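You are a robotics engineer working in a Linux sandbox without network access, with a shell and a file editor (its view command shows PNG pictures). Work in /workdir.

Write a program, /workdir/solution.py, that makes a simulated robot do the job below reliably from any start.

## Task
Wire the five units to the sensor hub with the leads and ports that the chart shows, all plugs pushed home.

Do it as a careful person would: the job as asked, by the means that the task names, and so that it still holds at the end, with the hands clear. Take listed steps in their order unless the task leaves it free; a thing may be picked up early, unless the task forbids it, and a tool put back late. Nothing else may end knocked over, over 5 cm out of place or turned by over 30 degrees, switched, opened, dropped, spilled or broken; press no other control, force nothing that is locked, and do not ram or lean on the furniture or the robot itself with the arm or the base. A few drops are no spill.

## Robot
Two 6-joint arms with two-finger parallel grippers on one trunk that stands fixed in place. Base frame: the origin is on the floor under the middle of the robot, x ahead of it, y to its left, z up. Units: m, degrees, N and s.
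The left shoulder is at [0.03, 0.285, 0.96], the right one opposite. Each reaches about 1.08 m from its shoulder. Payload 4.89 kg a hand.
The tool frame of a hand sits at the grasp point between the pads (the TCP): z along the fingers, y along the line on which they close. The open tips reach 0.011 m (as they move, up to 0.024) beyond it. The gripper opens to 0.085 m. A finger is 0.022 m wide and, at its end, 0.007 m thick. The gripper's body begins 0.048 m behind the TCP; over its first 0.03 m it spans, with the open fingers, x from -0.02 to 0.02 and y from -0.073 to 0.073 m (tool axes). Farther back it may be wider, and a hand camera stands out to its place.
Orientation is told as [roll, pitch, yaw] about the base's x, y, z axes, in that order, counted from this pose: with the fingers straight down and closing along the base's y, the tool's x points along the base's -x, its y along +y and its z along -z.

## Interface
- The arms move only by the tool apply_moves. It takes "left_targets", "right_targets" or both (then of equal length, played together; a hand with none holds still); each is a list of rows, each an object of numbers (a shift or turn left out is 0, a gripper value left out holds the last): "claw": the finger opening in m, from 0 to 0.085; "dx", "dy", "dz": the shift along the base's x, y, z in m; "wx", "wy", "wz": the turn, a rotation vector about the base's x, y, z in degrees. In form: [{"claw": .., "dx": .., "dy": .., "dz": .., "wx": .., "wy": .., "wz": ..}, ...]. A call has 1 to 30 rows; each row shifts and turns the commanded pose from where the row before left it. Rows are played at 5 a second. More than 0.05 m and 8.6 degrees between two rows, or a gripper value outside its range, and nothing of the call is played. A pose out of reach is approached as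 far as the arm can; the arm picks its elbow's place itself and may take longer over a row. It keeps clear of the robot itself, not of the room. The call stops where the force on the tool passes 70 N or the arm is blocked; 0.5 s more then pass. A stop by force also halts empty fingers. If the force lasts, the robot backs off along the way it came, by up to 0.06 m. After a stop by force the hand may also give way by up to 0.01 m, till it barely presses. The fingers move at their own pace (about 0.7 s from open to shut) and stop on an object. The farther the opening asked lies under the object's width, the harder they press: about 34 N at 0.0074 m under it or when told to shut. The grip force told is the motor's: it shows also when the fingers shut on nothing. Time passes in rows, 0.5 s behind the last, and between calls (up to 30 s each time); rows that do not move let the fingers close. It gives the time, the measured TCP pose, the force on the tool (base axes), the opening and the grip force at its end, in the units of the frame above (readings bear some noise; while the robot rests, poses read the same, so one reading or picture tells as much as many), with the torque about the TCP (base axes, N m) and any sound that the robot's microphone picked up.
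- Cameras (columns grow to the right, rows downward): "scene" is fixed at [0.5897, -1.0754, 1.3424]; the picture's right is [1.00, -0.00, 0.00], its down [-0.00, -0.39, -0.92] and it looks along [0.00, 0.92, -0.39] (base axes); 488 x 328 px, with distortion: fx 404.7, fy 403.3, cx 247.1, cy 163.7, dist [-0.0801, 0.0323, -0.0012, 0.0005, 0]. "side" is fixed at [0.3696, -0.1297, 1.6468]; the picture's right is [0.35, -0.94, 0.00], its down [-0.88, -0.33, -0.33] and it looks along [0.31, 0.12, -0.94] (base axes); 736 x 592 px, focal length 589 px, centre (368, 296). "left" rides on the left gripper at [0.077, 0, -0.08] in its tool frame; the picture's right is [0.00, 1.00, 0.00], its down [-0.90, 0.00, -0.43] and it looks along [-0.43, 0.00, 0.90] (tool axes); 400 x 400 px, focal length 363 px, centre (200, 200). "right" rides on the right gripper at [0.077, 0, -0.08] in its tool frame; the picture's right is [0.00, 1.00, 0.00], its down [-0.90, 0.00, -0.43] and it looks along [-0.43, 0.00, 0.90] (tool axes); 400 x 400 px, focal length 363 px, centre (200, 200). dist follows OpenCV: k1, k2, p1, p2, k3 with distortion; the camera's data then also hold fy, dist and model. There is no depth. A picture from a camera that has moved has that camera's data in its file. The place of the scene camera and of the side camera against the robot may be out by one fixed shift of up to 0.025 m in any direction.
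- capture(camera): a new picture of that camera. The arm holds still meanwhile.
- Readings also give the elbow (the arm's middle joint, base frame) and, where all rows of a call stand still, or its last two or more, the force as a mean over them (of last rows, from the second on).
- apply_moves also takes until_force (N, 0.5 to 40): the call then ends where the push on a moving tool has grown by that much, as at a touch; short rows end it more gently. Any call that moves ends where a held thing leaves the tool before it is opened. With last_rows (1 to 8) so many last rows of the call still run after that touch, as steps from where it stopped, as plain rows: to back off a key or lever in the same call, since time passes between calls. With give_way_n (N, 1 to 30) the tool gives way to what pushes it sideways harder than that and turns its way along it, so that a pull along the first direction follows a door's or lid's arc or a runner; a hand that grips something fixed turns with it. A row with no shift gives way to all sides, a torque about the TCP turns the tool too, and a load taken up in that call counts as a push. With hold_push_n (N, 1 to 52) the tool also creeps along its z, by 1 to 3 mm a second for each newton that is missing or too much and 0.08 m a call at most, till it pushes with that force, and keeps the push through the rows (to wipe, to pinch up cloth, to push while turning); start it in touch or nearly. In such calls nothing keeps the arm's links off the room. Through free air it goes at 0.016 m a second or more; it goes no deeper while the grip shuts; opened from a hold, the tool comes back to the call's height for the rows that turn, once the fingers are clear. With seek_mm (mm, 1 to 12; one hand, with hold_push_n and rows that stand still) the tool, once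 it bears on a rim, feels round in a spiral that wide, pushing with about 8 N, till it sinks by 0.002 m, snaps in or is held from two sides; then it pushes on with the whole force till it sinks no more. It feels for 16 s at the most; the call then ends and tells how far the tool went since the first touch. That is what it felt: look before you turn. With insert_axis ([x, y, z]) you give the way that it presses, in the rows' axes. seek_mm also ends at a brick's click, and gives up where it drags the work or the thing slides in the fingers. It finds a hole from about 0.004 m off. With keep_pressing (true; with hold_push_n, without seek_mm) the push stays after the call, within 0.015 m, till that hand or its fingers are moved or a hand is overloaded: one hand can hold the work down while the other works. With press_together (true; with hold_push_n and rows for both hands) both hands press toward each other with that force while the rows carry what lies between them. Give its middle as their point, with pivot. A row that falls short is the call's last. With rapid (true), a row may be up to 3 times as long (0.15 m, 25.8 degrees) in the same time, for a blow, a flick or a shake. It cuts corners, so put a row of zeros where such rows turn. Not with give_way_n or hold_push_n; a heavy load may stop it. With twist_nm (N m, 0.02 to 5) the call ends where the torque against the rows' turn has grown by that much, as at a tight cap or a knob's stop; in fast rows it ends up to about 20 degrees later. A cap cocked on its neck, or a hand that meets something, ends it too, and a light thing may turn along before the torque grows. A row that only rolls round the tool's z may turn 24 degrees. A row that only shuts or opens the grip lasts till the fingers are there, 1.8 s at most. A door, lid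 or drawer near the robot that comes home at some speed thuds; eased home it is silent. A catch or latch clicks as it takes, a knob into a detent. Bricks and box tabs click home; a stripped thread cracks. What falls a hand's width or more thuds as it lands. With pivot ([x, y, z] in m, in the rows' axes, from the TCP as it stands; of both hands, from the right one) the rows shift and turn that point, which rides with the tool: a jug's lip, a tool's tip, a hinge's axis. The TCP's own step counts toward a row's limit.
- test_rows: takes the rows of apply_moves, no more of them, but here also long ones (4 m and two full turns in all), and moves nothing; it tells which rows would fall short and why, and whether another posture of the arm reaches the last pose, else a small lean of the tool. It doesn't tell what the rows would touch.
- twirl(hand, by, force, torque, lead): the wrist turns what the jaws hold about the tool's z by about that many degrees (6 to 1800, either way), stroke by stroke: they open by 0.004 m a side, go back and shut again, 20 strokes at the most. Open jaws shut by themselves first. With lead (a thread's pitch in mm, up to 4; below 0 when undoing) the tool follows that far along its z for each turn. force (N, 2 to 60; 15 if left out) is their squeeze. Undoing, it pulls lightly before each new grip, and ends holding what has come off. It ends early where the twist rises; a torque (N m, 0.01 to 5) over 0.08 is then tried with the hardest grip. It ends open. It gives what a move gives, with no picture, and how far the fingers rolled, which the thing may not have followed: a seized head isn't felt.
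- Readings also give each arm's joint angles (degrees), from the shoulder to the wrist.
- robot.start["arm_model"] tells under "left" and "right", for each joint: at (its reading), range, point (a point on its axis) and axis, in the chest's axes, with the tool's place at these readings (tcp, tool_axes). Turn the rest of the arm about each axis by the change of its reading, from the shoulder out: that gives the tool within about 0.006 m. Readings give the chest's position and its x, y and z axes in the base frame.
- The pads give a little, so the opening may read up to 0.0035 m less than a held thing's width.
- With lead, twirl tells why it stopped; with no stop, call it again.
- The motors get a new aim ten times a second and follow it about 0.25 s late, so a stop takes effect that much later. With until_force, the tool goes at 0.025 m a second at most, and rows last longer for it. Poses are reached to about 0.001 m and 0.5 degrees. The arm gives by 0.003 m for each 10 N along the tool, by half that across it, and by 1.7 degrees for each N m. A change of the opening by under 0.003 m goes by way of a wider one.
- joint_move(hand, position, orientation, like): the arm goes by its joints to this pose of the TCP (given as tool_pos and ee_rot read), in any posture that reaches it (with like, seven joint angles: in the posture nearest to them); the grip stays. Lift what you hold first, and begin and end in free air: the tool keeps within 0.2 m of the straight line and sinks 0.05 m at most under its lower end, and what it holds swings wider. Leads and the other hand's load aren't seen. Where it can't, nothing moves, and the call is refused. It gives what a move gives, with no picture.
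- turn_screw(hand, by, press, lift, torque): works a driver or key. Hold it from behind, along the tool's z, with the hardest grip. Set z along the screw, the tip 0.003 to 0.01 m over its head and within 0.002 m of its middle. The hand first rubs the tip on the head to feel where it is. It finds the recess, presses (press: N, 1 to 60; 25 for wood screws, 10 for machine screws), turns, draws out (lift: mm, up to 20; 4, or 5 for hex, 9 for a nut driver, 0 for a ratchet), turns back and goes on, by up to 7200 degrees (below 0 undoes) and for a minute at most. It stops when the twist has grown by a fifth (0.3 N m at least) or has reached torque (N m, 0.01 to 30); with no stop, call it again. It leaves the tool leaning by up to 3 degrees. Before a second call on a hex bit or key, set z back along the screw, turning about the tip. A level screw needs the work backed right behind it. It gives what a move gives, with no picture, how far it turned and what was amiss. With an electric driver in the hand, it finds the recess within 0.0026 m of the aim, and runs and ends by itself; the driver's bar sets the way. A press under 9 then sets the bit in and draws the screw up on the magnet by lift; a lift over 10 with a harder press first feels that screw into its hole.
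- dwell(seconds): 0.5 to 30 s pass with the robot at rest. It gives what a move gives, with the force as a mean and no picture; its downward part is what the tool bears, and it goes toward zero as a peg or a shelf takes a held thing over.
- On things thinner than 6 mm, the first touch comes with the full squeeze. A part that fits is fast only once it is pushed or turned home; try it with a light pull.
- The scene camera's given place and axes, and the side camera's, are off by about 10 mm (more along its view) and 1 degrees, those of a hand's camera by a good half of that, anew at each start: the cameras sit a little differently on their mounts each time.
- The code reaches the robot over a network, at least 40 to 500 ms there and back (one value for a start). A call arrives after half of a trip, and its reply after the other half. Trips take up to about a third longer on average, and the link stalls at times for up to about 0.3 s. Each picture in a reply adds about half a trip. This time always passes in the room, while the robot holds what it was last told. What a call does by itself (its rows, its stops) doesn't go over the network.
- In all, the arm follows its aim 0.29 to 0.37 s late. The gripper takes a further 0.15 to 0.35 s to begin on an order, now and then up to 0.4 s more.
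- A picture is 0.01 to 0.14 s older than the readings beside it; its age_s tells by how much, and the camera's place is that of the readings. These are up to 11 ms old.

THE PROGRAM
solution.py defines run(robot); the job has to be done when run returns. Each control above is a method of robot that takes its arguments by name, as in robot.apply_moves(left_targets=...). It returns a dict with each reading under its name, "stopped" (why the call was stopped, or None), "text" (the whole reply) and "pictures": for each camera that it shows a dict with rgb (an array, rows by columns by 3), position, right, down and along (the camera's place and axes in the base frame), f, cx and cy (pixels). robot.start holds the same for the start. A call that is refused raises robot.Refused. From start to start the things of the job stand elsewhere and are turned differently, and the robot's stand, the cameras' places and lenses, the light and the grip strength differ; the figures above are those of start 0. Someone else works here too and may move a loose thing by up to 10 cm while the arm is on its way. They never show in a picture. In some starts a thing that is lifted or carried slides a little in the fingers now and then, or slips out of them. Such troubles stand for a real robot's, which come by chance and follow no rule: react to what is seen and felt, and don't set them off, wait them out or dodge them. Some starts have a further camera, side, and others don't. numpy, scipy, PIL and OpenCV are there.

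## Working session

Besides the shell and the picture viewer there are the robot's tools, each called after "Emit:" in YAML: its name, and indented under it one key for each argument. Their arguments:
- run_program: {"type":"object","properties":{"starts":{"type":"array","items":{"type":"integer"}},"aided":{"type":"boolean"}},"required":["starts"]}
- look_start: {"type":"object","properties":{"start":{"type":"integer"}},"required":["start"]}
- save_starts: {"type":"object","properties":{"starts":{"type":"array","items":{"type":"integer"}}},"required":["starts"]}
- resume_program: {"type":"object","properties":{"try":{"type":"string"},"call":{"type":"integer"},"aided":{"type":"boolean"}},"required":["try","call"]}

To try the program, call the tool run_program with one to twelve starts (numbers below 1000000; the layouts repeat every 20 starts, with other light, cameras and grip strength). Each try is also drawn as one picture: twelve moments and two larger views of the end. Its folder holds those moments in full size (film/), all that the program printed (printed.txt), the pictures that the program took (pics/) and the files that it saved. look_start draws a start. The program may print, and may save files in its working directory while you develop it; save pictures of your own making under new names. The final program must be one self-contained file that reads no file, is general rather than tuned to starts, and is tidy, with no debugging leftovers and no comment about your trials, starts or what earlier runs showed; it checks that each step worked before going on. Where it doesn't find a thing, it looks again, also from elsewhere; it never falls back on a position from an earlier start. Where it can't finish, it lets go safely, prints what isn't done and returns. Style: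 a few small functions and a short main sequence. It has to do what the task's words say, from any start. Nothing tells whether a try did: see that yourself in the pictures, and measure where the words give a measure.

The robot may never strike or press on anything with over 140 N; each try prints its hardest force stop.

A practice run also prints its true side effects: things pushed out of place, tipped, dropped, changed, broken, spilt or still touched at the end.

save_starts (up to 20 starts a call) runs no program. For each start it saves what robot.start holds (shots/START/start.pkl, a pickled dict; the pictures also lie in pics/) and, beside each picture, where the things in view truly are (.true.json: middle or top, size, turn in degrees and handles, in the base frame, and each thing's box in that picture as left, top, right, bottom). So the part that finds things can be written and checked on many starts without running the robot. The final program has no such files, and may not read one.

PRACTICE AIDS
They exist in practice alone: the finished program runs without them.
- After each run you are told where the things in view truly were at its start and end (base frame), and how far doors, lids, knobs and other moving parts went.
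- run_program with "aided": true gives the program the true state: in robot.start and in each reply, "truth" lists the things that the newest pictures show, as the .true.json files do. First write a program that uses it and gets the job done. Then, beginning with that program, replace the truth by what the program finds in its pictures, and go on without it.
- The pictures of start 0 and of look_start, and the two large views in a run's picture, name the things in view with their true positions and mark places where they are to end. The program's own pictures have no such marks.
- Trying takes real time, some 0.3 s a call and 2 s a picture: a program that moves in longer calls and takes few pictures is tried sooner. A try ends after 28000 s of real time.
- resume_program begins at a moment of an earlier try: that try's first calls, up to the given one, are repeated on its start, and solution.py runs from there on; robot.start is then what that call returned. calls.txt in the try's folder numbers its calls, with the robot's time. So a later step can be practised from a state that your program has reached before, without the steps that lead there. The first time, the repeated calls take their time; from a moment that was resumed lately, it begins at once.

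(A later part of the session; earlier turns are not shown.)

```bash
cd /workdir && cat src/d_act.py src/z_dev.py
```

```text
# ---------------------------------------------------------------- handling leads and plugs

GRIPPER = np.array([(x, side * y, z) for side in (-1, 1) for x, y, z in [
    (-0.011, 0.02, 0), (0.011, 0.02, 0), (-0.022, 0.073, -0.07), (0.022, 0.073, -0.07),
    (-0.04, 0.06, -0.12), (0.11, 0.045, -0.1)]])        # outer corners, from between the fingertips


def clears_row(tips, attitude):
    return (tips + GRIPPER @ tool_axes(attitude).T)[:, 0].max() < -0.003


def tool_place(tips, attitude):
    """Where the TCP is when the point between the fingertips is at this place."""
    return tips - FINGERTIP * tool_axes(attitude)[:, 2]


def hover(bench, colour, place, tool, attitude, opening):
    """Brings the hand over the tool place, and tells whether the thing to be gripped is still at its place."""
    hand = bench.hand
    above = np.array([*tool[:2], max(hand.position[2], tool[2] + 0.05)])
    arrived = hand.move(above, tool + 0.05 * UP, attitude=attitude, claw=opening)
    return arrived and still_there(bench.picture(), colour, place, attitude[0])


def let_go(hand):
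    """Opens the fingers just enough, and takes them straight up."""
    hand.grip(NARROW)
    hand.move(hand.position + 0.07 * UP, step=0.02)


def open_place(bench, view, colour, plugs):
    """Where loose plugs had best lie, moved as one: the place of their middle and the turn about it."""
    middle, facing = plugs[:, :3].mean(0), heading((rotation(plugs[:, 3]) @ AHEAD).sum(0))
    goals = grid(OPEN_X + np.arange(-0.03, 0.05, 0.01), middle[1] + np.arange(-0.2, 0.2, 0.01), [middle[2]],
                 np.arange(-120, 121, 10)).reshape(-1, 4)
    missing = bench.missing(colour)
    turns = goals[:, 3] - wrap(facing, untwisted_yaw(bench, colour))
    places = goals[:, None, :3] + (plugs[:, :3] - middle) @ rotation(turns).transpose(0, 2, 1)
    travel = middle - goals[:, :3]
    costs = [np.maximum(0.06 - bench.others(view, colour).query(places)[0], 0).max(1) / 0.012,
             np.maximum(0.05 - bench.margin(places), 0).max(1) / 0.003,
             np.abs(places[..., 0] - OPEN_X).max(1) / 0.025, length(travel) / 0.12]
    if len(missing) == 2:       # the plugs trail behind the hand, and one of them should end before its port
        costs += [length(travel - length(travel)[:, None] * (rotation(goals[:, 3]) @ AHEAD)) / 0.02, goals[:, 3] / 50,
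                  np.minimum(np.abs(places[..., 1].max(1) - bench.ports[missing[0], 1]),
                             np.abs(places[..., 1].min(1) - bench.ports[missing[1], 1]) + 0.03) / 0.06]
    else:                       # the cable has to reach, curling toward the empty port
        span = goals[:, :3] - bench.ports[sum(bench.wiring[colour]) - missing[0]]
        costs += [np.maximum(length(span) - 0.225, 0) / 0.005,
                  (goals[:, 3] - wrap(heading(span), 1.5 * untwisted_yaw(bench, colour)) / 2) / 25]
    best = np.argmin(np.square(costs).sum(0))
    return goals[best, :3], turns[best]


def untwisted_yaw(bench, colour):
    """The middle of the yaws from which a loose plug is turned to the row without looping its cable."""
    left, right = bench.wiring[colour]
    return 120 * ((right in bench.filled) - (left in bench.filled))


def take_cable(bench, colour, grip, yaw):
    """Pinches the cable where it lies, and tells whether it is between the fingers."""
    hand, attitude = bench.hand, (yaw, 0, 0)
    down = tool_place(grip[:3] * [1, 1, 0], attitude)
    if not hover(bench, colour, grip, down, attitude, SLIT):
        return False
    hand.move(down + 0.006 * UP, step=0.005, until_force=4)
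    if not hand.reply["stopped"]:
        hand.move(down - 0.002 * UP, step=0.0015, until_force=3)
    if hand.position[2] - down[2] > 0.002:
        return False
    hand.move(hand.position + 0.0005 * UP)
    hand.grip(0.0)
    return 0.001 < hand.opening < 0.007


def pull_out(bench, view, colour, plugs):
    """Drags a lead by its cable so that its loose plugs come to lie in the open."""
    hand, plugs = bench.hand, np.array(plugs)
    middle = plugs[:, :3].mean(0)
    goal, turn = open_place(bench, view, colour, plugs)
    turn = np.clip(turn, -120, 120)

    def best_grip(view, near=None):
        grips = bench.cable_grips(view, colour)
        reach = length(grips[:, None, :3] - plugs[:, :3]).min(1)
        costs = -reach if len(bench.missing(colour)) == 2 else reach
        if near is not None:
            costs = np.where(length(grips[:, :3] - near[:3]) < 0.04, costs, np.inf)
        return grips[np.argmin(costs)] if np.isfinite(costs).any() else None

    def tool_yaw(grip, about):
        return wrap(2 * grip[3], 2 * about) / 2

    rough = best_grip(view)
    if rough is None:
        return
    yaw = tool_yaw(rough, hand.middle_yaw(rough) - turn / 2)
    grip = best_grip(bench.look_down(rough, yaw), rough)
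    if grip is None:
        return
    yaw = tool_yaw(grip, yaw)
    if take_cable(bench, colour, grip, yaw):
        start = hand.position + 0.012 * UP
        end = np.array([*(goal + spin(turn) @ (grip[:3] - middle))[:2], start[2]])
        hand.move(start, step=0.006)
        hand.move(end, attitude=(yaw + turn, 0, 0), step=0.015)
        bench.last_seen[colour] = goal
    let_go(hand)


class Hold:
    """How a plug sits between the fingers: its middle in the tool frame, and the tool's tilt at which it is level."""

    def __init__(self, hand, pose):
        self.hand = hand
        self.update(pose)

    def update(self, pose):
        self.offset = (pose[:3] - self.hand.position) @ tool_axes(self.hand.attitude)
        self.level_tilt = self.hand.attitude[1] - pose[4]

    def pose(self):
        yaw, tilt, _ = attitude = self.hand.attitude
        return np.r_[self.hand.position + tool_axes(attitude) @ self.offset, yaw, tilt - self.level_tilt]

    def carry(self, *places, yaw=0.0, **options):
        """Takes the plug's middle through these places. Tells whether it got there and is still held."""
        attitude = (yaw, np.clip(self.level_tilt, TILT - 6, TILT + 15), 0)
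        self.hand.move(*(np.array(places) - tool_axes(attitude) @ self.offset), attitude=attitude, **options)
        return not self.hand.reply["stopped"] and holds_plug(self.hand)

    def recheck(self):
        """Looks how the plug sits by now. Tells whether it can be pushed home like that."""
        expected = self.pose()
        seen, contrast = gripped_plug(self.hand.picture(), expected)
        if abs(seen[4] - expected[4]) < 6:
            seen[4] = expected[4]
        self.update(seen)
        ahead, _, above = (seen[:3] - self.hand.position - FINGERTIP * tool_axes(self.hand.attitude)[:, 2]) @ rotation(*seen[3:])
        return contrast > 0.45 and abs(self.level_tilt - TILT - 4) < 15 and -0.001 < ahead < 0.012 and -0.003 < above < 0.014


def holds_plug(hand):
    return abs(hand.opening - PLUG_WIDTH) < 0.002


def take_plug(bench, colour, pose):
    """Grips a plug from above. Gives the hold, or None if the plug was not there or the way down was blocked."""
    hand, attitude = bench.hand, (pose[3], TILT, 0)
    down = tool_place(pose[:3] + spin(pose[3]) @ [-0.004, 0, -0.0027], attitude)
    if hover(bench, colour, pose, down, attitude, NARROW):
        if hand.move(down, attitude=attitude, step=0.005, until_force=5) and hand.position[2] - down[2] < 0.002:
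            hand.grip(PLUG_WIDTH - 0.0075)
            if holds_plug(hand):
                hold = Hold(hand, pose)
                hold.offset[1] = 0
                return hold
    let_go(hand)
    return None


def push_home(hold, home):
    """Pushes the held plug into its port, feeling for the hole if need be. Tells whether it went all the way."""
    hand = hold.hand
    hand.sounds = hand.sounds.replace("snap", "")
    hand.move(hand.position + (home[0] + 0.008 - hold.pose()[0]) * AHEAD, step=0.004, until_force=17)
    if "snap" not in hand.sounds and holds_plug(hand):
        hand.play([{}] * 5, hold_push_n=17, seek_mm=4, insert_axis=(spin(hand.yaw) @ AHEAD).tolist())
        hand.move(hand.position - 0.0001 * length(hand.force) * AHEAD)
    return "snap" in hand.sounds and home[0] - hold.pose()[0] < 0.004


def insert(bench, hold, port):
    """Takes the held plug to a port and pushes it home. Tells whether that worked."""
    home = bench.home(port)
    before = home[:3] - (PIN_LENGTH + 0.005) * AHEAD
    if not hold.carry(np.array([-0.055, home[1], CARRY_HEIGHT]), step=0.02):
        return False
    for _ in range(3):
        if not (hold.carry(before - 0.008 * AHEAD, step=0.01) and hold.recheck() and hold.carry(before, step=0.004)):
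            return False
        if push_home(hold, home):
            return True
    return False


def connect(bench, colour, rough, port):
    """Picks a loose plug up and plugs it into a port. Gives False if it lies so that it can't be picked up."""
    hand = bench.hand
    yaw = wrap(rough[3], untwisted_yaw(bench, colour))
    if not (hand.can_turn_to(rough, yaw) and clears_row(rough[:3], (yaw, TILT, 0))):
        return False
    view = bench.look_down(rough, yaw)
    pose, quality = lying_plug(view, colour, rough, [yaw])
    if quality < 0.5:
        return True
    if clutter(view, colour, pose, pose[3], (-0.026, 0.02), PLUG_WIDTH, NARROW) > 8:
        return False
    hold = take_plug(bench, colour, pose)
    if hold:
        above = np.array([*pose[:2], CARRY_HEIGHT])
        if hold.carry(above, yaw=pose[3], step=0.02) and insert(bench, hold, port):
            bench.filled.add(port)
        elif holds_plug(hand):
            hold.carry(hold.pose()[:3] - 0.02 * AHEAD, yaw=hold.pose()[3], step=0.01)
            hold.carry(above, yaw=pose[3], step=0.02)
            hold.carry(pose[:3] + 0.002 * UP, yaw=pose[3], step=0.005, until_force=4)
        let_go(hand)
    return True


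def in_the_open(bench, view, colour, plugs):
    places = np.array(plugs)[:, :3]
    return places[:, 0].max() < OPEN_X + 0.035 and bench.others(view, colour).query(places)[0].min() > 0.035


def pairings(bench, colour, plugs):
    """Which loose plug may go to which empty port next, the choice that least disturbs the other plug first."""
    ports, plugs = bench.missing(colour), sorted(plugs, key=lambda plug: -plug[1])
    if len(plugs) < 2 or len(ports) < 2:
        return [(plugs[0], ports[0])]
    spans = [length(bench.ports[ports[k]] - plugs[1 - k][:3]) for k in (0, 1)]
    return list(zip(plugs, ports))[::1 if spans[0] < spans[1] + 0.04 else -1]


def wire_lead(bench, colour):
    """Plugs both ends of a lead in. It is first drawn into the open, away from leads that could get caught."""
    pulls = 0
    for _ in range(10):
        if "pop" in bench.hand.sounds:
            inspect_ports(bench)
        missing = bench.missing(colour)
        if not missing:
            return
        view, plugs = bench.search(colour)
        plugs = plugs[:len(missing)]
        if not plugs:
            return
        crowded = len(missing) == 2 and pulls < 2 and not in_the_open(bench, view, colour, plugs)
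        if crowded or not any(connect(bench, colour, plug, port) for plug, port in pairings(bench, colour, plugs)):
            pull_out(bench, view, colour, plugs)
            pulls += 1


def seating(view, home):
    """How far a plug stands out from its home in a port, and the contrast of that fit."""
    pose, contrast = fit_plug(view, view.tint * np.float32([3, 3, 1]), home - [0.004, 0, 0, 0, 0],
                              (0.006, 0.0009, 0, 0, 0), (0.0006, 0.0009, 1, 1, 1))
    return home[0] - pose[0], contrast


def inspect_ports(bench):
    """Looks at every port that should be filled, and notes which of them are."""
    bench.hand.sounds, views = "", {}
    for colour, ports in bench.wiring.items():
        for port in ports:
            station = round(bench.ports[port, 1] / 0.12)
            if station not in views:
                views[station] = bench.picture(np.array([-0.14, 0.12 * station, 0.27]), (0, 5, 0))
    for colour, ports in bench.wiring.items():
        for port in set(ports) & bench.filled:
            view, home = views[round(bench.ports[port, 1] / 0.12)], bench.home(port)
            gap, contrast = seating(view, home)
            if gap > 0.003 or contrast < 0.4:
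                bench.filled.discard(port)


def lead_order(bench):
    """From left to right, but first the leads that lie near the front edge, where they could be dragged off."""
    return sorted(bench.wiring, key=lambda colour: (bench.last_seen[colour][0] > OPEN_X - 0.005, bench.wiring[colour]))


def run(robot):
    hand = Hand(robot)
    try:
        park_left_arm(robot)
        bench = Bench(hand)
        for _ in range(3):
            for colour in lead_order(bench):
                wire_lead(bench, colour)
            inspect_ports(bench)
            undone = [colour for colour in bench.wiring if bench.missing(colour)]
            if not undone:
                return
        print("Not done: these leads are not plugged in at both ends:", ", ".join(undone))
    except (Failed, robot.Refused) as reason:
        let_go(hand)
        print("Not done: the wiring is unfinished, since", reason)


# ==== development logging only
import pickle as _pk, traceback as _tb, time as _time
np.set_printoptions(precision=4, suppress=True, linewidth=200, floatmode='maxprec')
_f = open('log.txt', 'w'); _S = dict(n=0, depth=0, hand=None, views=[], bench=None)
def _log(*a): print('  ' * _S['depth'] + ' '.join(str(x) for x in a), file=_f, flush=True)
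def _fmt(x):
    if isinstance(x, View): return f"V{getattr(x, 'n', '')}"
    if isinstance(x, (Bench, Hand, Hold)) or callable(x): return type(x).__name__[0]
    if isinstance(x, np.ndarray): return str(np.round(x.astype(float), 4).tolist()) if x.size < 16 else f'arr{x.shape}'
    if isinstance(x, (float, np.floating)): return f'{x:.4g}'
    if isinstance(x, (list, tuple)): return '(' + ' '.join(_fmt(y) for y in x) + ')'
    return str(x)
def _wrap(owner, name, enter=True, args=True):
    f = owner[name] if isinstance(owner, dict) else getattr(owner, name)
    def g(*a, **k):
        A = ' '.join(_fmt(x) for x in a) if args else ''
        if enter: _log(f"[{_S['hand'].reply['t']:.0f}s c{_S['n']}] {name}", A); _S['depth'] += 1
        try: r = f(*a, **k)
        finally: _S['depth'] -= enter
        _log('=' if enter else f'{name} {A} =', _fmt(r)); return r
    if isinstance(owner, dict): owner[name] = g
    else: setattr(owner, name, g)
_G = globals()
for _n in 'wire_lead connect pull_out take_cable take_plug insert push_home inspect_ports'.split(): _wrap(_G, _n)
for _n in 'open_place still_there in_the_open seating gripped_plug lead_order match_row'.split(): _wrap(_G, _n, False)
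for _n in 'read_chart'.split(): _wrap(_G, _n, False, False)
_wrap(Bench, 'search', False); _wrap(Hold, 'recheck', False)
_cl = clutter
def clutter(*a):
    r = _cl(*a)
    if a[5] == PLUG_WIDTH: _log('clutter', _fmt(a[:4]), r)
    return r
_lp = lying_plug
def lying_plug(*a):
    r = _lp(*a); _log('lying', _fmt(a[0]), _fmt(r)); return r
_pic = Hand.picture
def _picture(self):
    v = _pic(self); v.n = _S['n']
    _S['views'].append(dict(n=v.n, position=v.position, axes=v.axes, focal=v.focal, centre=v.centre, tool=self.position, att=self.attitude, frame=(self.origin, self.yaw), t=self.reply['t']))
    return v
Hand.picture = _picture
_mv = Hand.move
def _move(self, *p, **k):
    ok = _mv(self, *p, **k); r = self.reply
    if self.position[2] < 0.13 and self.yaw or not ok:
        _log(f"mv c{_S['n']} to", _fmt(p[-1]), 'err', np.round((self.position - p[-1]) * 1000, 1), 'att', np.round(self.attitude, 1), 'F', np.round(self.force, 1), 'op', self.opening, r.get('heard', ''), (r['stopped'] or '')[:90])
    return ok
Hand.move = _move
_gr = Hand.grip
def _grip(self, o):
    _gr(self, o); r = self.reply; _log(f"grip c{_S['n']}", round(o, 4), '->', self.opening, r['right_gripper_force'], 'F', np.round(self.force, 1), r.get('heard', ''), (r['stopped'] or '')[:90])
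Hand.grip = _grip
_hi = Hand.__init__
def _hinit(self, robot): _hi(self, robot); _S['hand'] = self
Hand.__init__ = _hinit
_bi = Bench.__init__
def _binit(self, hand):
    _S['bench'] = self; _bi(self, hand)
    _log('frame', hand.origin, hand.yaw, 'mount', hand.mount_error, 'ports', self.ports.T * 1000, 'mat', self.mat_tint, self.corners.ravel(), self.last_seen)
Bench.__init__ = _binit
class _Robot:
    def __init__(s, r): s.r = r; s.start = r.start; s.Refused = r.Refused
    def __getattr__(s, name):
        def g(**k):
            _S['n'] += 1; r = getattr(s.r, name)(**k)
            if 'seek_mm' in k: _log('seek', r.get('heard', ''), r['stopped'], r['text'][-200:].replace('\n', ' '))
            elif r.get('heard') and name != 'capture' and r['heard'] != 'snap': _log('HEARD', r['heard'], f"c{_S['n']}")
            return r
        return g
_run = run
def run(robot):
    try: _run(_Robot(robot))
    except Exception: _log(_tb.format_exc()); print('CRASH', _tb.format_exc()[-300:])
    b = _S['bench']; _log('END', _S['hand'].reply['t'], _S['n'], b and b.filled)
    _pk.dump(dict(views=_S['views'], bench=b and {k: v for k, v in vars(b).items() if k != 'hand'}, origin=_S['hand'].origin, yaw=_S['hand'].yaw), open('log.pkl', 'wb'))
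```

Emit:
run_program:
  starts: [0,4,6,7]

```text
start 0: the program ran to its end; ended at 970 s after 424 calls; force stops 0; side effects: none; picture: runs/006_start0/film.png
truly, at the start (base frame, m): green lead middle [0.422, 0.099, 0.743]; green plug middle [0.498, 0.175, 0.747], turned -59.0 degrees; green plug middle [0.525, 0.128, 0.747], turned -59.0 degrees; red lead middle [0.529, 0.006, 0.744]; red plug middle [0.573, 0.113, 0.747], turned -31.0 degrees; red plug middle [0.598, 0.073, 0.748], turned -26.0 degrees; white lead middle [0.778, -0.264, 0.743]; white plug middle [0.797, -0.158, 0.747], turned -24.0 degrees; white plug middle [0.846, -0.18, 0.747], turned -24.0 degrees; blue lead middle [0.621, -0.13, 0.743]; blue plug middle [0.707, -0.066, 0.747], turned -68.0 degrees; blue plug middle [0.727, -0.116, 0.747], turned -68.0 degrees; yellow lead middle [0.605, -0.015, 0.744]; yellow plug middle [0.682, 0.058, 0.747], turned -60.0 degrees; yellow plug middle [0.709, 0.012, 0.747], turned -62.0 degrees; wiring chart middle [0.895, 0.218, 0.873], turned -46.0 degrees
truly, at the end (base frame, m): green lead middle [0.576, 0.129, 0.761]; green plug middle [0.576, 0.261, 0.78], turned -45.0 degrees; green plug middle [0.706, 0.131, 0.78], turned -46.0 degrees; red lead middle [0.628, 0.076, 0.763]; red plug middle [0.629, 0.208, 0.78], turned -45.0 degrees; red plug middle [0.757, 0.08, 0.78], turned -45.0 degrees; white lead middle [0.8, -0.085, 0.763]; white plug middle [0.782, 0.054, 0.78], turned -45.0 degrees; white plug middle [0.94, -0.103, 0.78], turned -45.0 degrees; blue lead middle [0.749, -0.033, 0.762]; blue plug middle [0.731, 0.105, 0.78], turned -45.0 degrees; blue plug middle [0.887, -0.05, 0.78], turned -45.0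 degrees; yellow lead middle [0.697, 0.018, 0.762]; yellow plug middle [0.68, 0.156, 0.781], turned -45.0 degrees; yellow plug middle [0.834, 0.003, 0.78], turned -45.0 degrees; wiring chart middle [0.895, 0.218, 0.873], turned -46.0 degrees

start 4: the program ran to its end; ended at 722 s after 361 calls; force stops 0; side effects: none; picture: runs/006_start4/film.png
truly, at the start (base frame, m): green lead middle [0.418, 0.073, 0.743]; green plug middle [0.492, 0.15, 0.747], turned -58.0 degrees; green plug middle [0.521, 0.104, 0.747], turned -58.0 degrees; red lead middle [0.521, -0.048, 0.744]; red plug middle [0.54, 0.058, 0.747], turned -24.0 degrees; red plug middle [0.584, 0.037, 0.747], turned -22.0 degrees; white lead middle [0.697, -0.31, 0.743]; white plug middle [0.715, -0.204, 0.747], turned -24.0 degrees; white plug middle [0.764, -0.226, 0.747], turned -24.0 degrees; blue lead middle [0.718, -0.16, 0.743]; blue plug middle [0.765, -0.083, 0.747], turned -24.0 degrees; blue plug middle [0.815, -0.105, 0.747], turned -24.0 degrees; yellow lead middle [0.573, -0.061, 0.744]; yellow plug middle [0.647, 0.016, 0.747], turned -59.0 degrees; yellow plug middle [0.675, -0.03, 0.747], turned -58.0 degrees; wiring chart middle [0.862, 0.185, 0.873], turned -42.0 degrees
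truly, at the end (base frame, m): green lead middle [0.54, 0.095, 0.76]; green plug middle [0.54, 0.226, 0.78], turned -45.0 degrees; green plug middle [0.67, 0.095, 0.78], turned -45.0 degrees; red lead middle [0.586, 0.054, 0.763]; red plug middle [0.593, 0.173, 0.78], turned -45.0 degrees; red plug middle [0.721, 0.045, 0.78], turned -45.0 degrees; white lead middle [0.766, -0.121, 0.761]; white plug middle [0.747, 0.019, 0.78], turned -44.0 degrees; white plug middle [0.904, -0.139, 0.78], turned -46.0 degrees; blue lead middle [0.709, -0.061, 0.763]; blue plug middle [0.696, 0.07, 0.78], turned -45.0 degrees; blue plug middle [0.851, -0.086, 0.78], turned -45.0 degrees; yellow lead middle [0.661, -0.016, 0.761]; yellow plug middle [0.645, 0.121, 0.78], turned -45.0 degrees; yellow plug middle [0.798, -0.033, 0.78], turned -45.0 degrees; wiring chart middle [0.862, 0.185, 0.873], turned -42.0 degrees

start 6: the program ran to its end; ended at 905 s after 446 calls; force stops 0; side effects: none; picture: runs/006_start6/film.png
truly, at the start (base frame, m): green lead middle [0.434, 0.033, 0.743]; green plug middle [0.508, 0.112, 0.747], turned -57.0 degrees; green plug middle [0.537, 0.066, 0.747], turned -57.0 degrees; red lead middle [0.515, -0.058, 0.743]; red plug middle [0.592, 0.017, 0.747], turned -60.0 degrees; red plug middle [0.619, -0.03, 0.747], turned -60.0 degrees; white lead middle [0.686, -0.286, 0.743]; white plug middle [0.777, -0.229, 0.747], turned -72.0 degrees; white plug middle [0.793, -0.28, 0.747], turned -72.0 degrees; blue lead middle [0.728, -0.226, 0.749]; blue plug middle [0.759, -0.126, 0.747], turned -31.0 degrees; blue plug middle [0.805, -0.154, 0.747], turned -31.0 degrees; yellow lead middle [0.642, -0.15, 0.743];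 yellow plug middle [0.681, -0.05, 0.747], turned -36.0 degrees; yellow plug middle [0.725, -0.082, 0.747], turned -36.0 degrees; wiring chart middle [0.858, 0.111, 0.873], turned -44.0 degrees
truly, at the end (base frame, m): green lead middle [0.54, 0.024, 0.763]; green plug middle [0.54, 0.155, 0.78], turned -45.0 degrees; green plug middle [0.67, 0.025, 0.78], turned -45.0 degrees; red lead middle [0.591, -0.028, 0.759]; red plug middle [0.593, 0.102, 0.779], turned -45.0 degrees; red plug middle [0.721, -0.026, 0.78], turned -45.0 degrees; white lead middle [0.764, -0.192, 0.767]; white plug middle [0.747, -0.052, 0.78], turned -45.0 degrees; white plug middle [0.904, -0.209, 0.78], turned -45.0 degrees; blue lead middle [0.713, -0.139, 0.767]; blue plug middle [0.696, -0.001, 0.78], turned -45.0 degrees; blue plug middle [0.851, -0.156, 0.78], turned -45.0 degrees; yellow lead middle [0.66, -0.088, 0.762]; yellow plug middle [0.645, 0.05, 0.78], turned -45.0 degrees; yellow plug middle [0.798, -0.103, 0.78], turned -45.0 degrees; wiring chart middle [0.858, 0.111, 0.873], turned -44.0 degrees

start 7: the program ran to its end; ended at 740 s after 353 calls; force stops 0; side effects: none; picture: runs/006_start7/film.png
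truly, at the start (base frame, m): green lead middle [0.457, 0.162, 0.743]; green plug middle [0.529, 0.241, 0.747], turned -57.0 degrees; green plug middle [0.559, 0.196, 0.747], turned -57.0 degrees; red lead middle [0.546, 0.009, 0.744]; red plug middle [0.563, 0.12, 0.747], turned -22.0 degrees; red plug middle [0.607, 0.089, 0.747], turned -18.0 degrees; white lead middle [0.802, -0.271, 0.743]; white plug middle [0.827, -0.167, 0.747], turned -28.0 degrees; white plug middle [0.875, -0.192, 0.747], turned -28.0 degrees; blue lead middle [0.688, -0.093, 0.743]; blue plug middle [0.76, -0.014, 0.747], turned -57.0 degrees; blue plug middle [0.789, -0.059, 0.747], turned -57.0 degrees; yellow lead middle [0.63, -0.006, 0.744]; yellow plug middle [0.705, 0.07, 0.747], turned -57.0 degrees; yellow plug middle [0.733, 0.024, 0.747], turned -61.0 degrees; wiring chart middle [0.905, 0.225, 0.873], turned -45.0 degrees
truly, at the end (base frame, m): green lead middle [0.575, 0.13, 0.76]; green plug middle [0.576, 0.261, 0.78], turned -45.0 degrees; green plug middle [0.706, 0.131, 0.78], turned -46.0 degrees; red lead middle [0.626, 0.079, 0.761]; red plug middle [0.629, 0.208, 0.78], turned -45.0 degrees; red plug middle [0.757, 0.08, 0.78], turned -45.0 degrees; white lead middle [0.8, -0.086, 0.764]; white plug middle [0.782, 0.054, 0.78], turned -45.0 degrees; white plug middle [0.94, -0.103, 0.78], turned -45.0 degrees; blue lead middle [0.748, -0.033, 0.764]; blue plug middle [0.731, 0.105, 0.78], turned -45.0 degrees; blue plug middle [0.887, -0.05, 0.78], turned -45.0 degrees; yellow lead middle [0.695, 0.018, 0.763]; yellow plug middle [0.68, 0.156, 0.78], turned -45.0 degrees; yellow plug middle [0.834, 0.003, 0.78], turned -45.0 degrees; wiring chart middle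 [0.905, 0.225, 0.873], turned -45.0 degrees
```

```bash
cd /workdir && cat runs/006_start0/printed.txt; wc runs/006_*/log.txt; cut -c1-220 runs/006_start4/log.txt | head -150
```

```text
   587   7625  45992 runs/006_start0/log.txt
   520   6529  39753 runs/006_start4/log.txt
   620   8105  49219 runs/006_start6/log.txt
   488   6483  38984 runs/006_start7/log.txt
  2215  28742 173948 total
match_row (V V V V) [0.66, 0.68, 0.7, 0.72, 0.74, 0.76, 0.78, 0.8, 0.82, 0.84, 0.86, 0.88, 0.9, 0.92] = (0.1146 [0.71, 0.08, 0.8] 48)
match_row (V3 V5) [0.66, 0.68, 0.7, 0.72, 0.74, 0.76, 0.78, 0.8, 0.82, 0.84, 0.86, 0.88, 0.9, 0.92] = (0.5433 [0.75, 0.11, 0.72] 46)
mv c14 to [-0.1202, 0.03, 0.1277] err [ 0.8 -0.1  0.5] att [ 0.  41.8  0.4] F [0.6 0.1 0.6] op 0.0848  
read_chart  = {'yellow': [np.int64(2), np.int64(7)], 'green': [np.int64(0), np.int64(3)], 'blue': [np.int64(4), np.int64(8)], 'red': [np.int64(1), np.int64(5)], 'white': [np.int64(6), np.int64(9)]}
frame [0.7061 0.0805 0.7401] 44.994993799799815 mount [ 0.005  -0.0012 -0.0048 -0.002  -0.0002 -0.0037] ports [[  -0.117    -0.3614   -0.5125   -0.0373    0.2443    0.2481    0.0575   -0.1343    0.1609   -0.117 ]
 [ 219.9742  145.0113   72.0494   36.1556    0.0099  -36.1107  -72.1043 -145.0643 -219.9111 -294.9215]
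 [  39.9928   40.1529   40.3035   40.0813   39.8739   39.8387   39.9026   40.218    39.9592   39.9911]] mat [-0.0691 -0.1408  5.0345] [-0.308 -0.364  0.     0.288] {'yellow': array([-0.1585, -0.0165,  0.003 ]), 'green': 
lead_order B = (white green red yellow blue)
[65s c35] wire_lead B white
  lying V37 ([-0.1942, -0.2087, 0.007, 20.6667, 0.0] 0.8533)
  lying V37 ([-0.1746, -0.2589, 0.007, 20.6667, 0.0] 0.8776)
  search B white = (V37 ([-0.1746, -0.2589, 0.007, 20.6667, 0.0] [-0.1942, -0.2087, 0.007, 20.6667, 0.0]))
  in_the_open B V37 white ([-0.1746, -0.2589, 0.007, 20.6667, 0.0] [-0.1942, -0.2087, 0.007, 20.6667, 0.0]) = False
  [67s c37] pull_out B V37 white ([-0.1746, -0.2589, 0.007, 20.6667, 0.0] [-0.1942, -0.2087, 0.007, 20.6667, 0.0])
    open_place B V37 white [[-0.1746, -0.2589, 0.007, 20.6667, 0.0], [-0.1942, -0.2087, 0.007, 20.6667, 0.0]] = ([-0.2, -0.2638, 0.007] 19.33)
    [70s c39] take_cable B white [-0.2915, -0.3085, 0.003, -165.7386] 14.26
      mv c40 to [-0.2915, -0.3085, 0.0735] err [ 2.5  0.  -0.8] att [14.5 -0.1  0. ] F [-0.1 -0.  -0.3] op 0.0159  
      still_there V41 white [-0.2915, -0.3085, 0.003, -165.7386] 14.26 = True
      mv c42 to [-0.2915, -0.3085, 0.0295] err [-0.2 -1.3 -0.1] att [14.5 -0.1  0. ] F [-0.6 -0.   0.3] op 0.0159  
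      mv c43 to [-0.2915, -0.3085, 0.0215] err [-0.7  0.3  2.5] att [14.5 -0.1  0. ] F [0.1 0.1 0.4] op 0.0159  stopped in row 8 (right hand): the force on the tool changed by as much as was asked; the 
      mv c44 to [-0.2923, -0.3082, 0.0245] err [ 0.1 -0.2 -0.5] att [14.5 -0.1  0. ] F [ 0.4 -0.5  1. ] op 0.0159  
      grip c45 0.0 -> 0.0036 26.1 F [-0.3 -0.   0. ]  
    = True
    mv c46 to [-0.2913, -0.3087, 0.0363] err [-1.8 -0.3 -0.1] att [14.5 -0.1  0. ] F [-0.   0.8 -0.1] op 0.0036  
    mv c47 to [-0.2764, -0.3697, 0.0363] err [0.9 0.6 0.1] att [33.5  0.2  0. ] F [-0.4 -0.  -0.3] op 0.0036  
    grip c48 0.023 -> 0.0237 0.1 F [-0.2 -0.6  0.7]  
    mv c49 to [-0.2754, -0.3691, 0.1064] err [ 0.3 -1.4 -0.2] att [33.4  0.2  0. ] F [-0.2 -0.4 -0.6] op 0.0237  
  = None
  lying V51 ([-0.2153, -0.2298, 0.007, 48.3333, 0.0] 0.8561)
  lying V51 ([-0.1856, -0.2808, 0.007, 46.0, 0.0] 0.8553)
  search B white = (V51 ([-0.2153, -0.2298, 0.007, 48.3333, 0.0] [-0.1856, -0.2808, 0.007, 46.0, 0.0]))
  in_the_open B V51 white ([-0.2153, -0.2298, 0.007, 48.3333, 0.0] [-0.1856, -0.2808, 0.007, 46.0, 0.0]) = True
  [94s c51] connect B white [-0.1856, -0.2808, 0.007, 46.0, 0.0] 9
    lying V53 ([-0.1852, -0.2804, 0.007, 46.0, 0.0] 0.8552)
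    clutter (V53 white [-0.1852, -0.2804, 0.007, 46.0, 0.0] 46) 0
    [98s c53] take_plug B white [-0.1852, -0.2804, 0.007, 46.0, 0.0]
      mv c54 to [-0.1922, -0.2877, 0.077] err [ 0.1  0.1 -2. ] att [45.9 15.   0. ] F [ 0.7  0.  -0.1] op 0.023  
      still_there V55 white [-0.1852, -0.2804, 0.007, 46.0, 0.0] 46 = True
      mv c56 to [-0.1922, -0.2877, 0.027] err [ 0.8 -0.1  1.6] att [45.9 14.9  0. ] F [0.7 0.3 0.7] op 0.023  
      grip c57 0.0065 -> 0.0142 18.6 F [-0.6  0.5  1.2]  
    = H
    mv c58 to [-0.192, -0.2874, 0.1017] err [-0.3  1.  -0.3] att [45.9 14.9  0. ] F [-0.2 -0.9  0.1] op 0.0142  
    [108s c58] insert B H 9
      mv c59 to [-0.0647, -0.2949, 0.1017] err [0.6 0.4 0.6] att [ 0.1 15.3  0. ] F [ 0.8 -0.1  0.4] op 0.0142  
      mv c60 to [-0.0469, -0.2949, 0.0617] err [-0.2 -1.1 -1.4] att [ 0.2 14.8  0.3] F [ 0.1  0.3 -0.2] op 0.0142  
      gripped_plug V61 [-0.0374, -0.2959, 0.0386, 0.1816, -0.0998] = ([-0.0363, -0.295, 0.0383, 0.1816, 1.9002] 0.6916)
      recheck H = True
      mv c62 to [-0.0399, -0.2958, 0.062] err [-0.6  0.5  1.4] att [-0.3 14.6 -0.2] F [-0.1  0.1  0.2] op 0.0142  
      [116s c62] push_home H [-0.0131, -0.2949, 0.04, 0.0, 0.0]
        mv c63 to [-0.0158, -0.2953, 0.0634] err [-7.5  0.  -0.6] att [-0.2 14.3 -0.3] F [-1.9  0.4  0. ] op 0.0142 snap stopped in row 9 (right hand): the force on the tool changed by as much as was asked; the 
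      = True
    = True
    grip c64 0.023 -> 0.0235 0.0 F [0.4 0.4 1.1]  
  = True
  lying V67 ([-0.2115, -0.214, 0.007, 92.3333, 0.0] 0.8709)
  search B white = (V67 ([-0.2115, -0.214, 0.007, 92.3333, 0.0]))
  [125s c67] connect B white [-0.2115, -0.214, 0.007, 92.3333, 0.0] 6
    lying V69 ([-0.2106, -0.2125, 0.007, 92.3333, 0.0] 0.8558)
    clutter (V69 white [-0.2106, -0.2125, 0.007, 92.3333, 0.0] 92.33) 7
    [130s c69] take_plug B white [-0.2106, -0.2125, 0.007, 92.3333, 0.0]
      mv c70 to [-0.2102, -0.2225, 0.077] err [-0.6  0.1  0. ] att [92.2 15.2  0.2] F [-0.2  0.2 -0.8] op 0.023  
      still_there V71 white [-0.2106, -0.2125, 0.007, 92.3333, 0.0] 92.33 = True
      mv c72 to [-0.2102, -0.2225, 0.027] err [-0.6 -0.6  1.2] att [92.2 15.  -0.2] F [-0.4 -1.1 -0.3] op 0.023  
      grip c73 0.0065 -> 0.0138 16.5 F [-0.6 -0.1  0.6]  
    = H
    mv c74 to [-0.2101, -0.2232, 0.1015] err [-2.1  0.3  0.2] att [92.6 14.6  0. ] F [0.3 0.3 0.1] op 0.0138  
    [140s c74] insert B H 6
      mv c75 to [-0.0657, -0.0721, 0.1015] err [0.9 1.7 1.4] att [-0.  15.3 -0.1] F [-0.6 -0.1 -0.1] op 0.0138  
      mv c76 to [-0.0476, -0.0721, 0.0614] err [ 0.8 -0.9 -1.2] att [-0.  15.3 -0.1] F [-0.1  0.7  0. ] op 0.0138  
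      gripped_plug V77 [-0.0361, -0.0731, 0.0387, -0.0214, 0.1999] = ([-0.0345, -0.0725, 0.0379, -0.0214, 1.1999] 0.6963)
      recheck H = True
      mv c78 to [-0.0412, -0.0727, 0.0623] err [ 0.4 -0.6 -0.6] att [-0.1 14.8  0.1] F [ 0.1 -0.7  0.3] op 0.0138  
      [149s c78] push_home H [-0.0129, -0.0721, 0.0399, 0.0, 0.0]
        mv c79 to [-0.0171, -0.0733, 0.0616] err [-6.9  0.9  0.1] att [-0.  14.5  0.2] F [ 0.1 -0.3 -0.5] op 0.0138 snap stopped in row 8 (right hand): the force on the tool changed by as much as was asked; the 
      = True
    = True
    grip c80 0.023 -> 0.0233 0.0 F [-0.8 -0.3 -0.6]  
  = True
= None
[155s c81] wire_lead B green
  lying V83 ([-0.1143, 0.147, 0.007, 346.3333, 0.0] 0.877)
  lying V83 ([-0.102, 0.1995, 0.007, -14.0, 0.0] 0.8755)
  search B green = (V83 ([-0.1143, 0.147, 0.007, 346.3333, 0.0] [-0.102, 0.1995, 0.007, -14.0, 0.0]))
  in_the_open B V83 green ([-0.1143, 0.147, 0.007, 346.3333, 0.0] [-0.102, 0.1995, 0.007, -14.0, 0.0]) = False
  [159s c83] pull_out B V83 green ([-0.1143, 0.147, 0.007, 346.3333, 0.0] [-0.102, 0.1995, 0.007, -14.0, 0.0])
    open_place B V83 green [[-0.1143, 0.147, 0.007, 346.3333, 0.0], [-0.102, 0.1995, 0.007, -14.0, 0.0]] = ([-0.2, 0.1733, 0.007] 13.83)
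    [164s c85] take_cable B green [-0.2775, 0.215, 0.003, 83.0008] -97
      mv c86 to [-0.2775, 0.215, 0.0735] err [ 0.1 -0.1  0.9] att [-97.4   0.1   0. ] F [-0.2  0.1  0.3] op 0.0164  
      still_there V87 green [-0.2775, 0.215, 0.003, 83.0008] -97 = True
      mv c88 to [-0.2775, 0.215, 0.0295] err [-0.5  1.1 -0.7] att [-97.4   0.1   0. ] F [ 0.5 -0.2  0.1] op 0.0164  
      mv c89 to [-0.2775, 0.215, 0.0215] err [-0.1  0.1  2.6] att [-97.4   0.1   0. ] F [0.3 1.4 0.2] op 0.0164  stopped in row 6 (right hand): the force on the tool changed by as much as was asked; the 
      mv c90 to [-0.2776, 0.2151, 0.0246] err [ 0.1  0.1 -0.5] att [-97.4   0.1   0.1] F [-0.5  0.8 -0.2] op 0.0164  
      grip c91 0.0 -> 0.0037 26.3 F [-0.   0.4  0. ]  
    = True
    mv c92 to [-0.2775, 0.2152, 0.0363] err [-0.1 -0.7 -0.1] att [-97.4   0.1   0.1] F [0.5 0.2 0.6] op 0.0037  
    mv c93 to [-0.3744, 0.1733, 0.0363] err [-0.4  0.8  0. ] att [-83.    0.1   0.1] F [ 0.6 -0.4  0. ] op 0.0037  
    grip c94 0.023 -> 0.0237 0.0 F [ 0.  -0.4 -0.4]  
    mv c95 to [-0.3749, 0.1741, 0.1063] err [0.  0.  0.8] att [-83.    0.1   0.1] F [-0.8  0.1  0.5] op 0.0237  
  = None
  lying V97 ([-0.2125, 0.226, 0.007, 4.6667, 0.0] 0.8831)
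  lying V97 ([-0.208, 0.141, 0.007, 4.6667, 0.0] 0.889)
  search B green = (V97 ([-0.208, 0.141, 0.007, 4.6667, 0.0] [-0.2125, 0.226, 0.007, 4.6667, 0.0]))
  in_the_open B V97 green ([-0.208, 0.141, 0.007, 4.6667, 0.0] [-0.2125, 0.226, 0.007, 4.6667, 0.0]) = True
  [189s c97] connect B green [-0.2125, 0.226, 0.007, 4.6667, 0.0] 0
    lying V99 ([-0.2116, 0.2271, 0.007, 4.6667, 0.0] 0.8962)
    clutter (V99 green [-0.2116, 0.2271, 0.007, 4.6667, 0.0] 4.667) 0
    [192s c99] take_plug B green [-0.2116, 0.2271, 0.007, 4.6667, 0.0]
      mv c100 to [-0.2216, 0.2263, 0.077] err [ 0.6 -0.  -0.7] att [ 5.  15.1  0.2] F [-0.1 -1.5  0.7] op 0.0226  
      still_there V101 green [-0.2116, 0.2271, 0.007, 4.6667, 0.0] 4.667 = True
      mv c102 to [-0.2216, 0.2263, 0.027] err [ 1.8  0.6 -0.5] att [ 4.6 14.9 -0.1] F [-0.1  0.8 -0.1] op 0.0226  
      grip c103 0.0065 -> 0.014 18.8 F [ 0.6  0.4 -0.7]  
    = H
    mv c104 to [-0.2198, 0.2264, 0.0995] err [-0.6 -0.2 -0.9] att [ 4.6 14.9 -0.1] F [-0.4  0.4 -0.8] op 0.014  
    [202s c104] insert B H 0
      mv c105 to [-0.0633, 0.22, 0.0995] err [-1.2  1.3  1.7] att [ 0.4 14.7  0.1] F [0.2 0.4 0.2] op 0.014  
      mv c106 to [-0.0454, 0.22, 0.0595] err [ 0.  -1.4 -0.3] att [-0.  15.  -0.1] F [0.4 0.1 0.3] op 0.014  
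      gripped_plug V107 [-0.037, 0.2185, 0.0397, -0.0209, 0.1] = ([-0.037, 0.2194, 0.0403, -0.0209, 0.1] 0.8634)
      recheck H = True
      mv c108 to [-0.0374, 0.2191, 0.059] err [1.3 0.4 0.2] att [-0.  15.  -0.1] F [ 0.3  0.  -0.3] op 0.014  
      [210s c108] push_home H [-0.0131, 0.22, 0.04, 0.0, 0.0]
        mv c109 to [-0.0134, 0.2195, 0.0591] err [-8.5  0.2  0.5] att [-0.1 14.8  0.3] F [-2.  -0.1 -0.4] op 0.014 snap stopped in row 7 (right hand): the force on the tool changed by as much as was asked; the 
      = True
    = True
    grip c110 0.023 -> 0.0232 0.0 F [-0.4  0.6  0. ]  
    mv c111 to [-0.0218, 0.2198, 0.1297] err [ 0.7 -0.4  0.2] att [-0.1 14.8  0.3] F [ 1.   0.3 -0.6] op 0.0232  
  = True
  lying V113 ([-0.1945, 0.1195, 0.007, 281.6667, 0.0] 0.8894)
  search B green = (V113 ([-0.1945, 0.1195, 0.007, 281.6667, 0.0]))
  [219s c113] connect B green [-0.1945, 0.1195, 0.007, 281.6667, 0.0] 3
    lying V115 ([-0.1947, 0.1205, 0.007, -78.3333, 0.0] 0.9175)
    clutter (V115 green [-0.1947, 0.1205, 0.007, -78.3333, 0.0] -78.33) 0
    [223s c115] take_plug B green [-0.1947, 0.1205, 0.007, -78.3333, 0.0]
      mv c116 to [-0.1967, 0.1304, 0.077] err [-0.5 -0.9  1.5] att [-78.6  15.1  -0.1] F [-0.1 -0.3 -0.4] op 0.0235  
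      still_there V117 green [-0.1947, 0.1205, 0.007, -78.3333, 0.0] -78.33 = True
      mv c118 to [-0.1967, 0.1304, 0.027] err [ 0.4  1.  -1.1] att [-78.1  15.   -0.2] F [ 0.  -0.6 -0.5] op 0.0235  
      grip c119 0.0065 -> 0.014 15.9 F [ 0.3 -1.   0.8]  
    = H
    mv c120 to [-0.1969, 0.1312, 0.0992] err [ 1.  -0.1 -0.6] att [-78.6  15.1   0. ] F [-0.1 -0.9  0. ] op 0.014  
    [234s c120] insert B H 3
      mv c121 to [-0.066, 0.0362, 0.0992] err [-1.1 -0.7  0.8] att [ 0.2 15.1  0.2] F [ 1.5 -0.5  0.1] op 0.014  
      mv c122 to [-0.048, 0.0362, 0.0593] err [ 0.3  2.  -0.8] att [-0.2 15.4  0.1] F [-0.6  0.1 -0.4] op 0.014  
      gripped_plug V123 [-0.0366, 0.0382, 0.0394, -0.1684, 0.3] = ([-0.035, 0.0391, 0.0394, -0.1684, 0.3] 0.8604)
      recheck H = True
      mv c124 to [-0.0416, 0.0353, 0.0593] err [ 0.2 -1.2  0.9] att [ 0.3 14.7 -0.1] F [-0.4 -0.8 -1. ] op 0.014  
      [243s c124] push_home H [-0.013, 0.0362, 0.0401, 0.0, 0.0]
        mv c125 to [-0.0175, 0.0341, 0.0602] err [-7.8  1.3 -0.8] att [ 0.4 14.4  0. ] F [-2.5  2.  -1.4] op 0.014 snap stopped in row 8 (right hand): the force on the tool changed by as much as was asked; the 
      = True
    = True
    grip c126 0.023 -> 0.0234 0.1 F [-0.2 -0.4  0.3]  
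    mv c127 to [-0.025, 0.0332, 0.1305] err [ 0.6  1.3 -0.8] att [-0.  14.7 -0.1] F [ 0.2 -0.2  0. ] op 0.0234  
```

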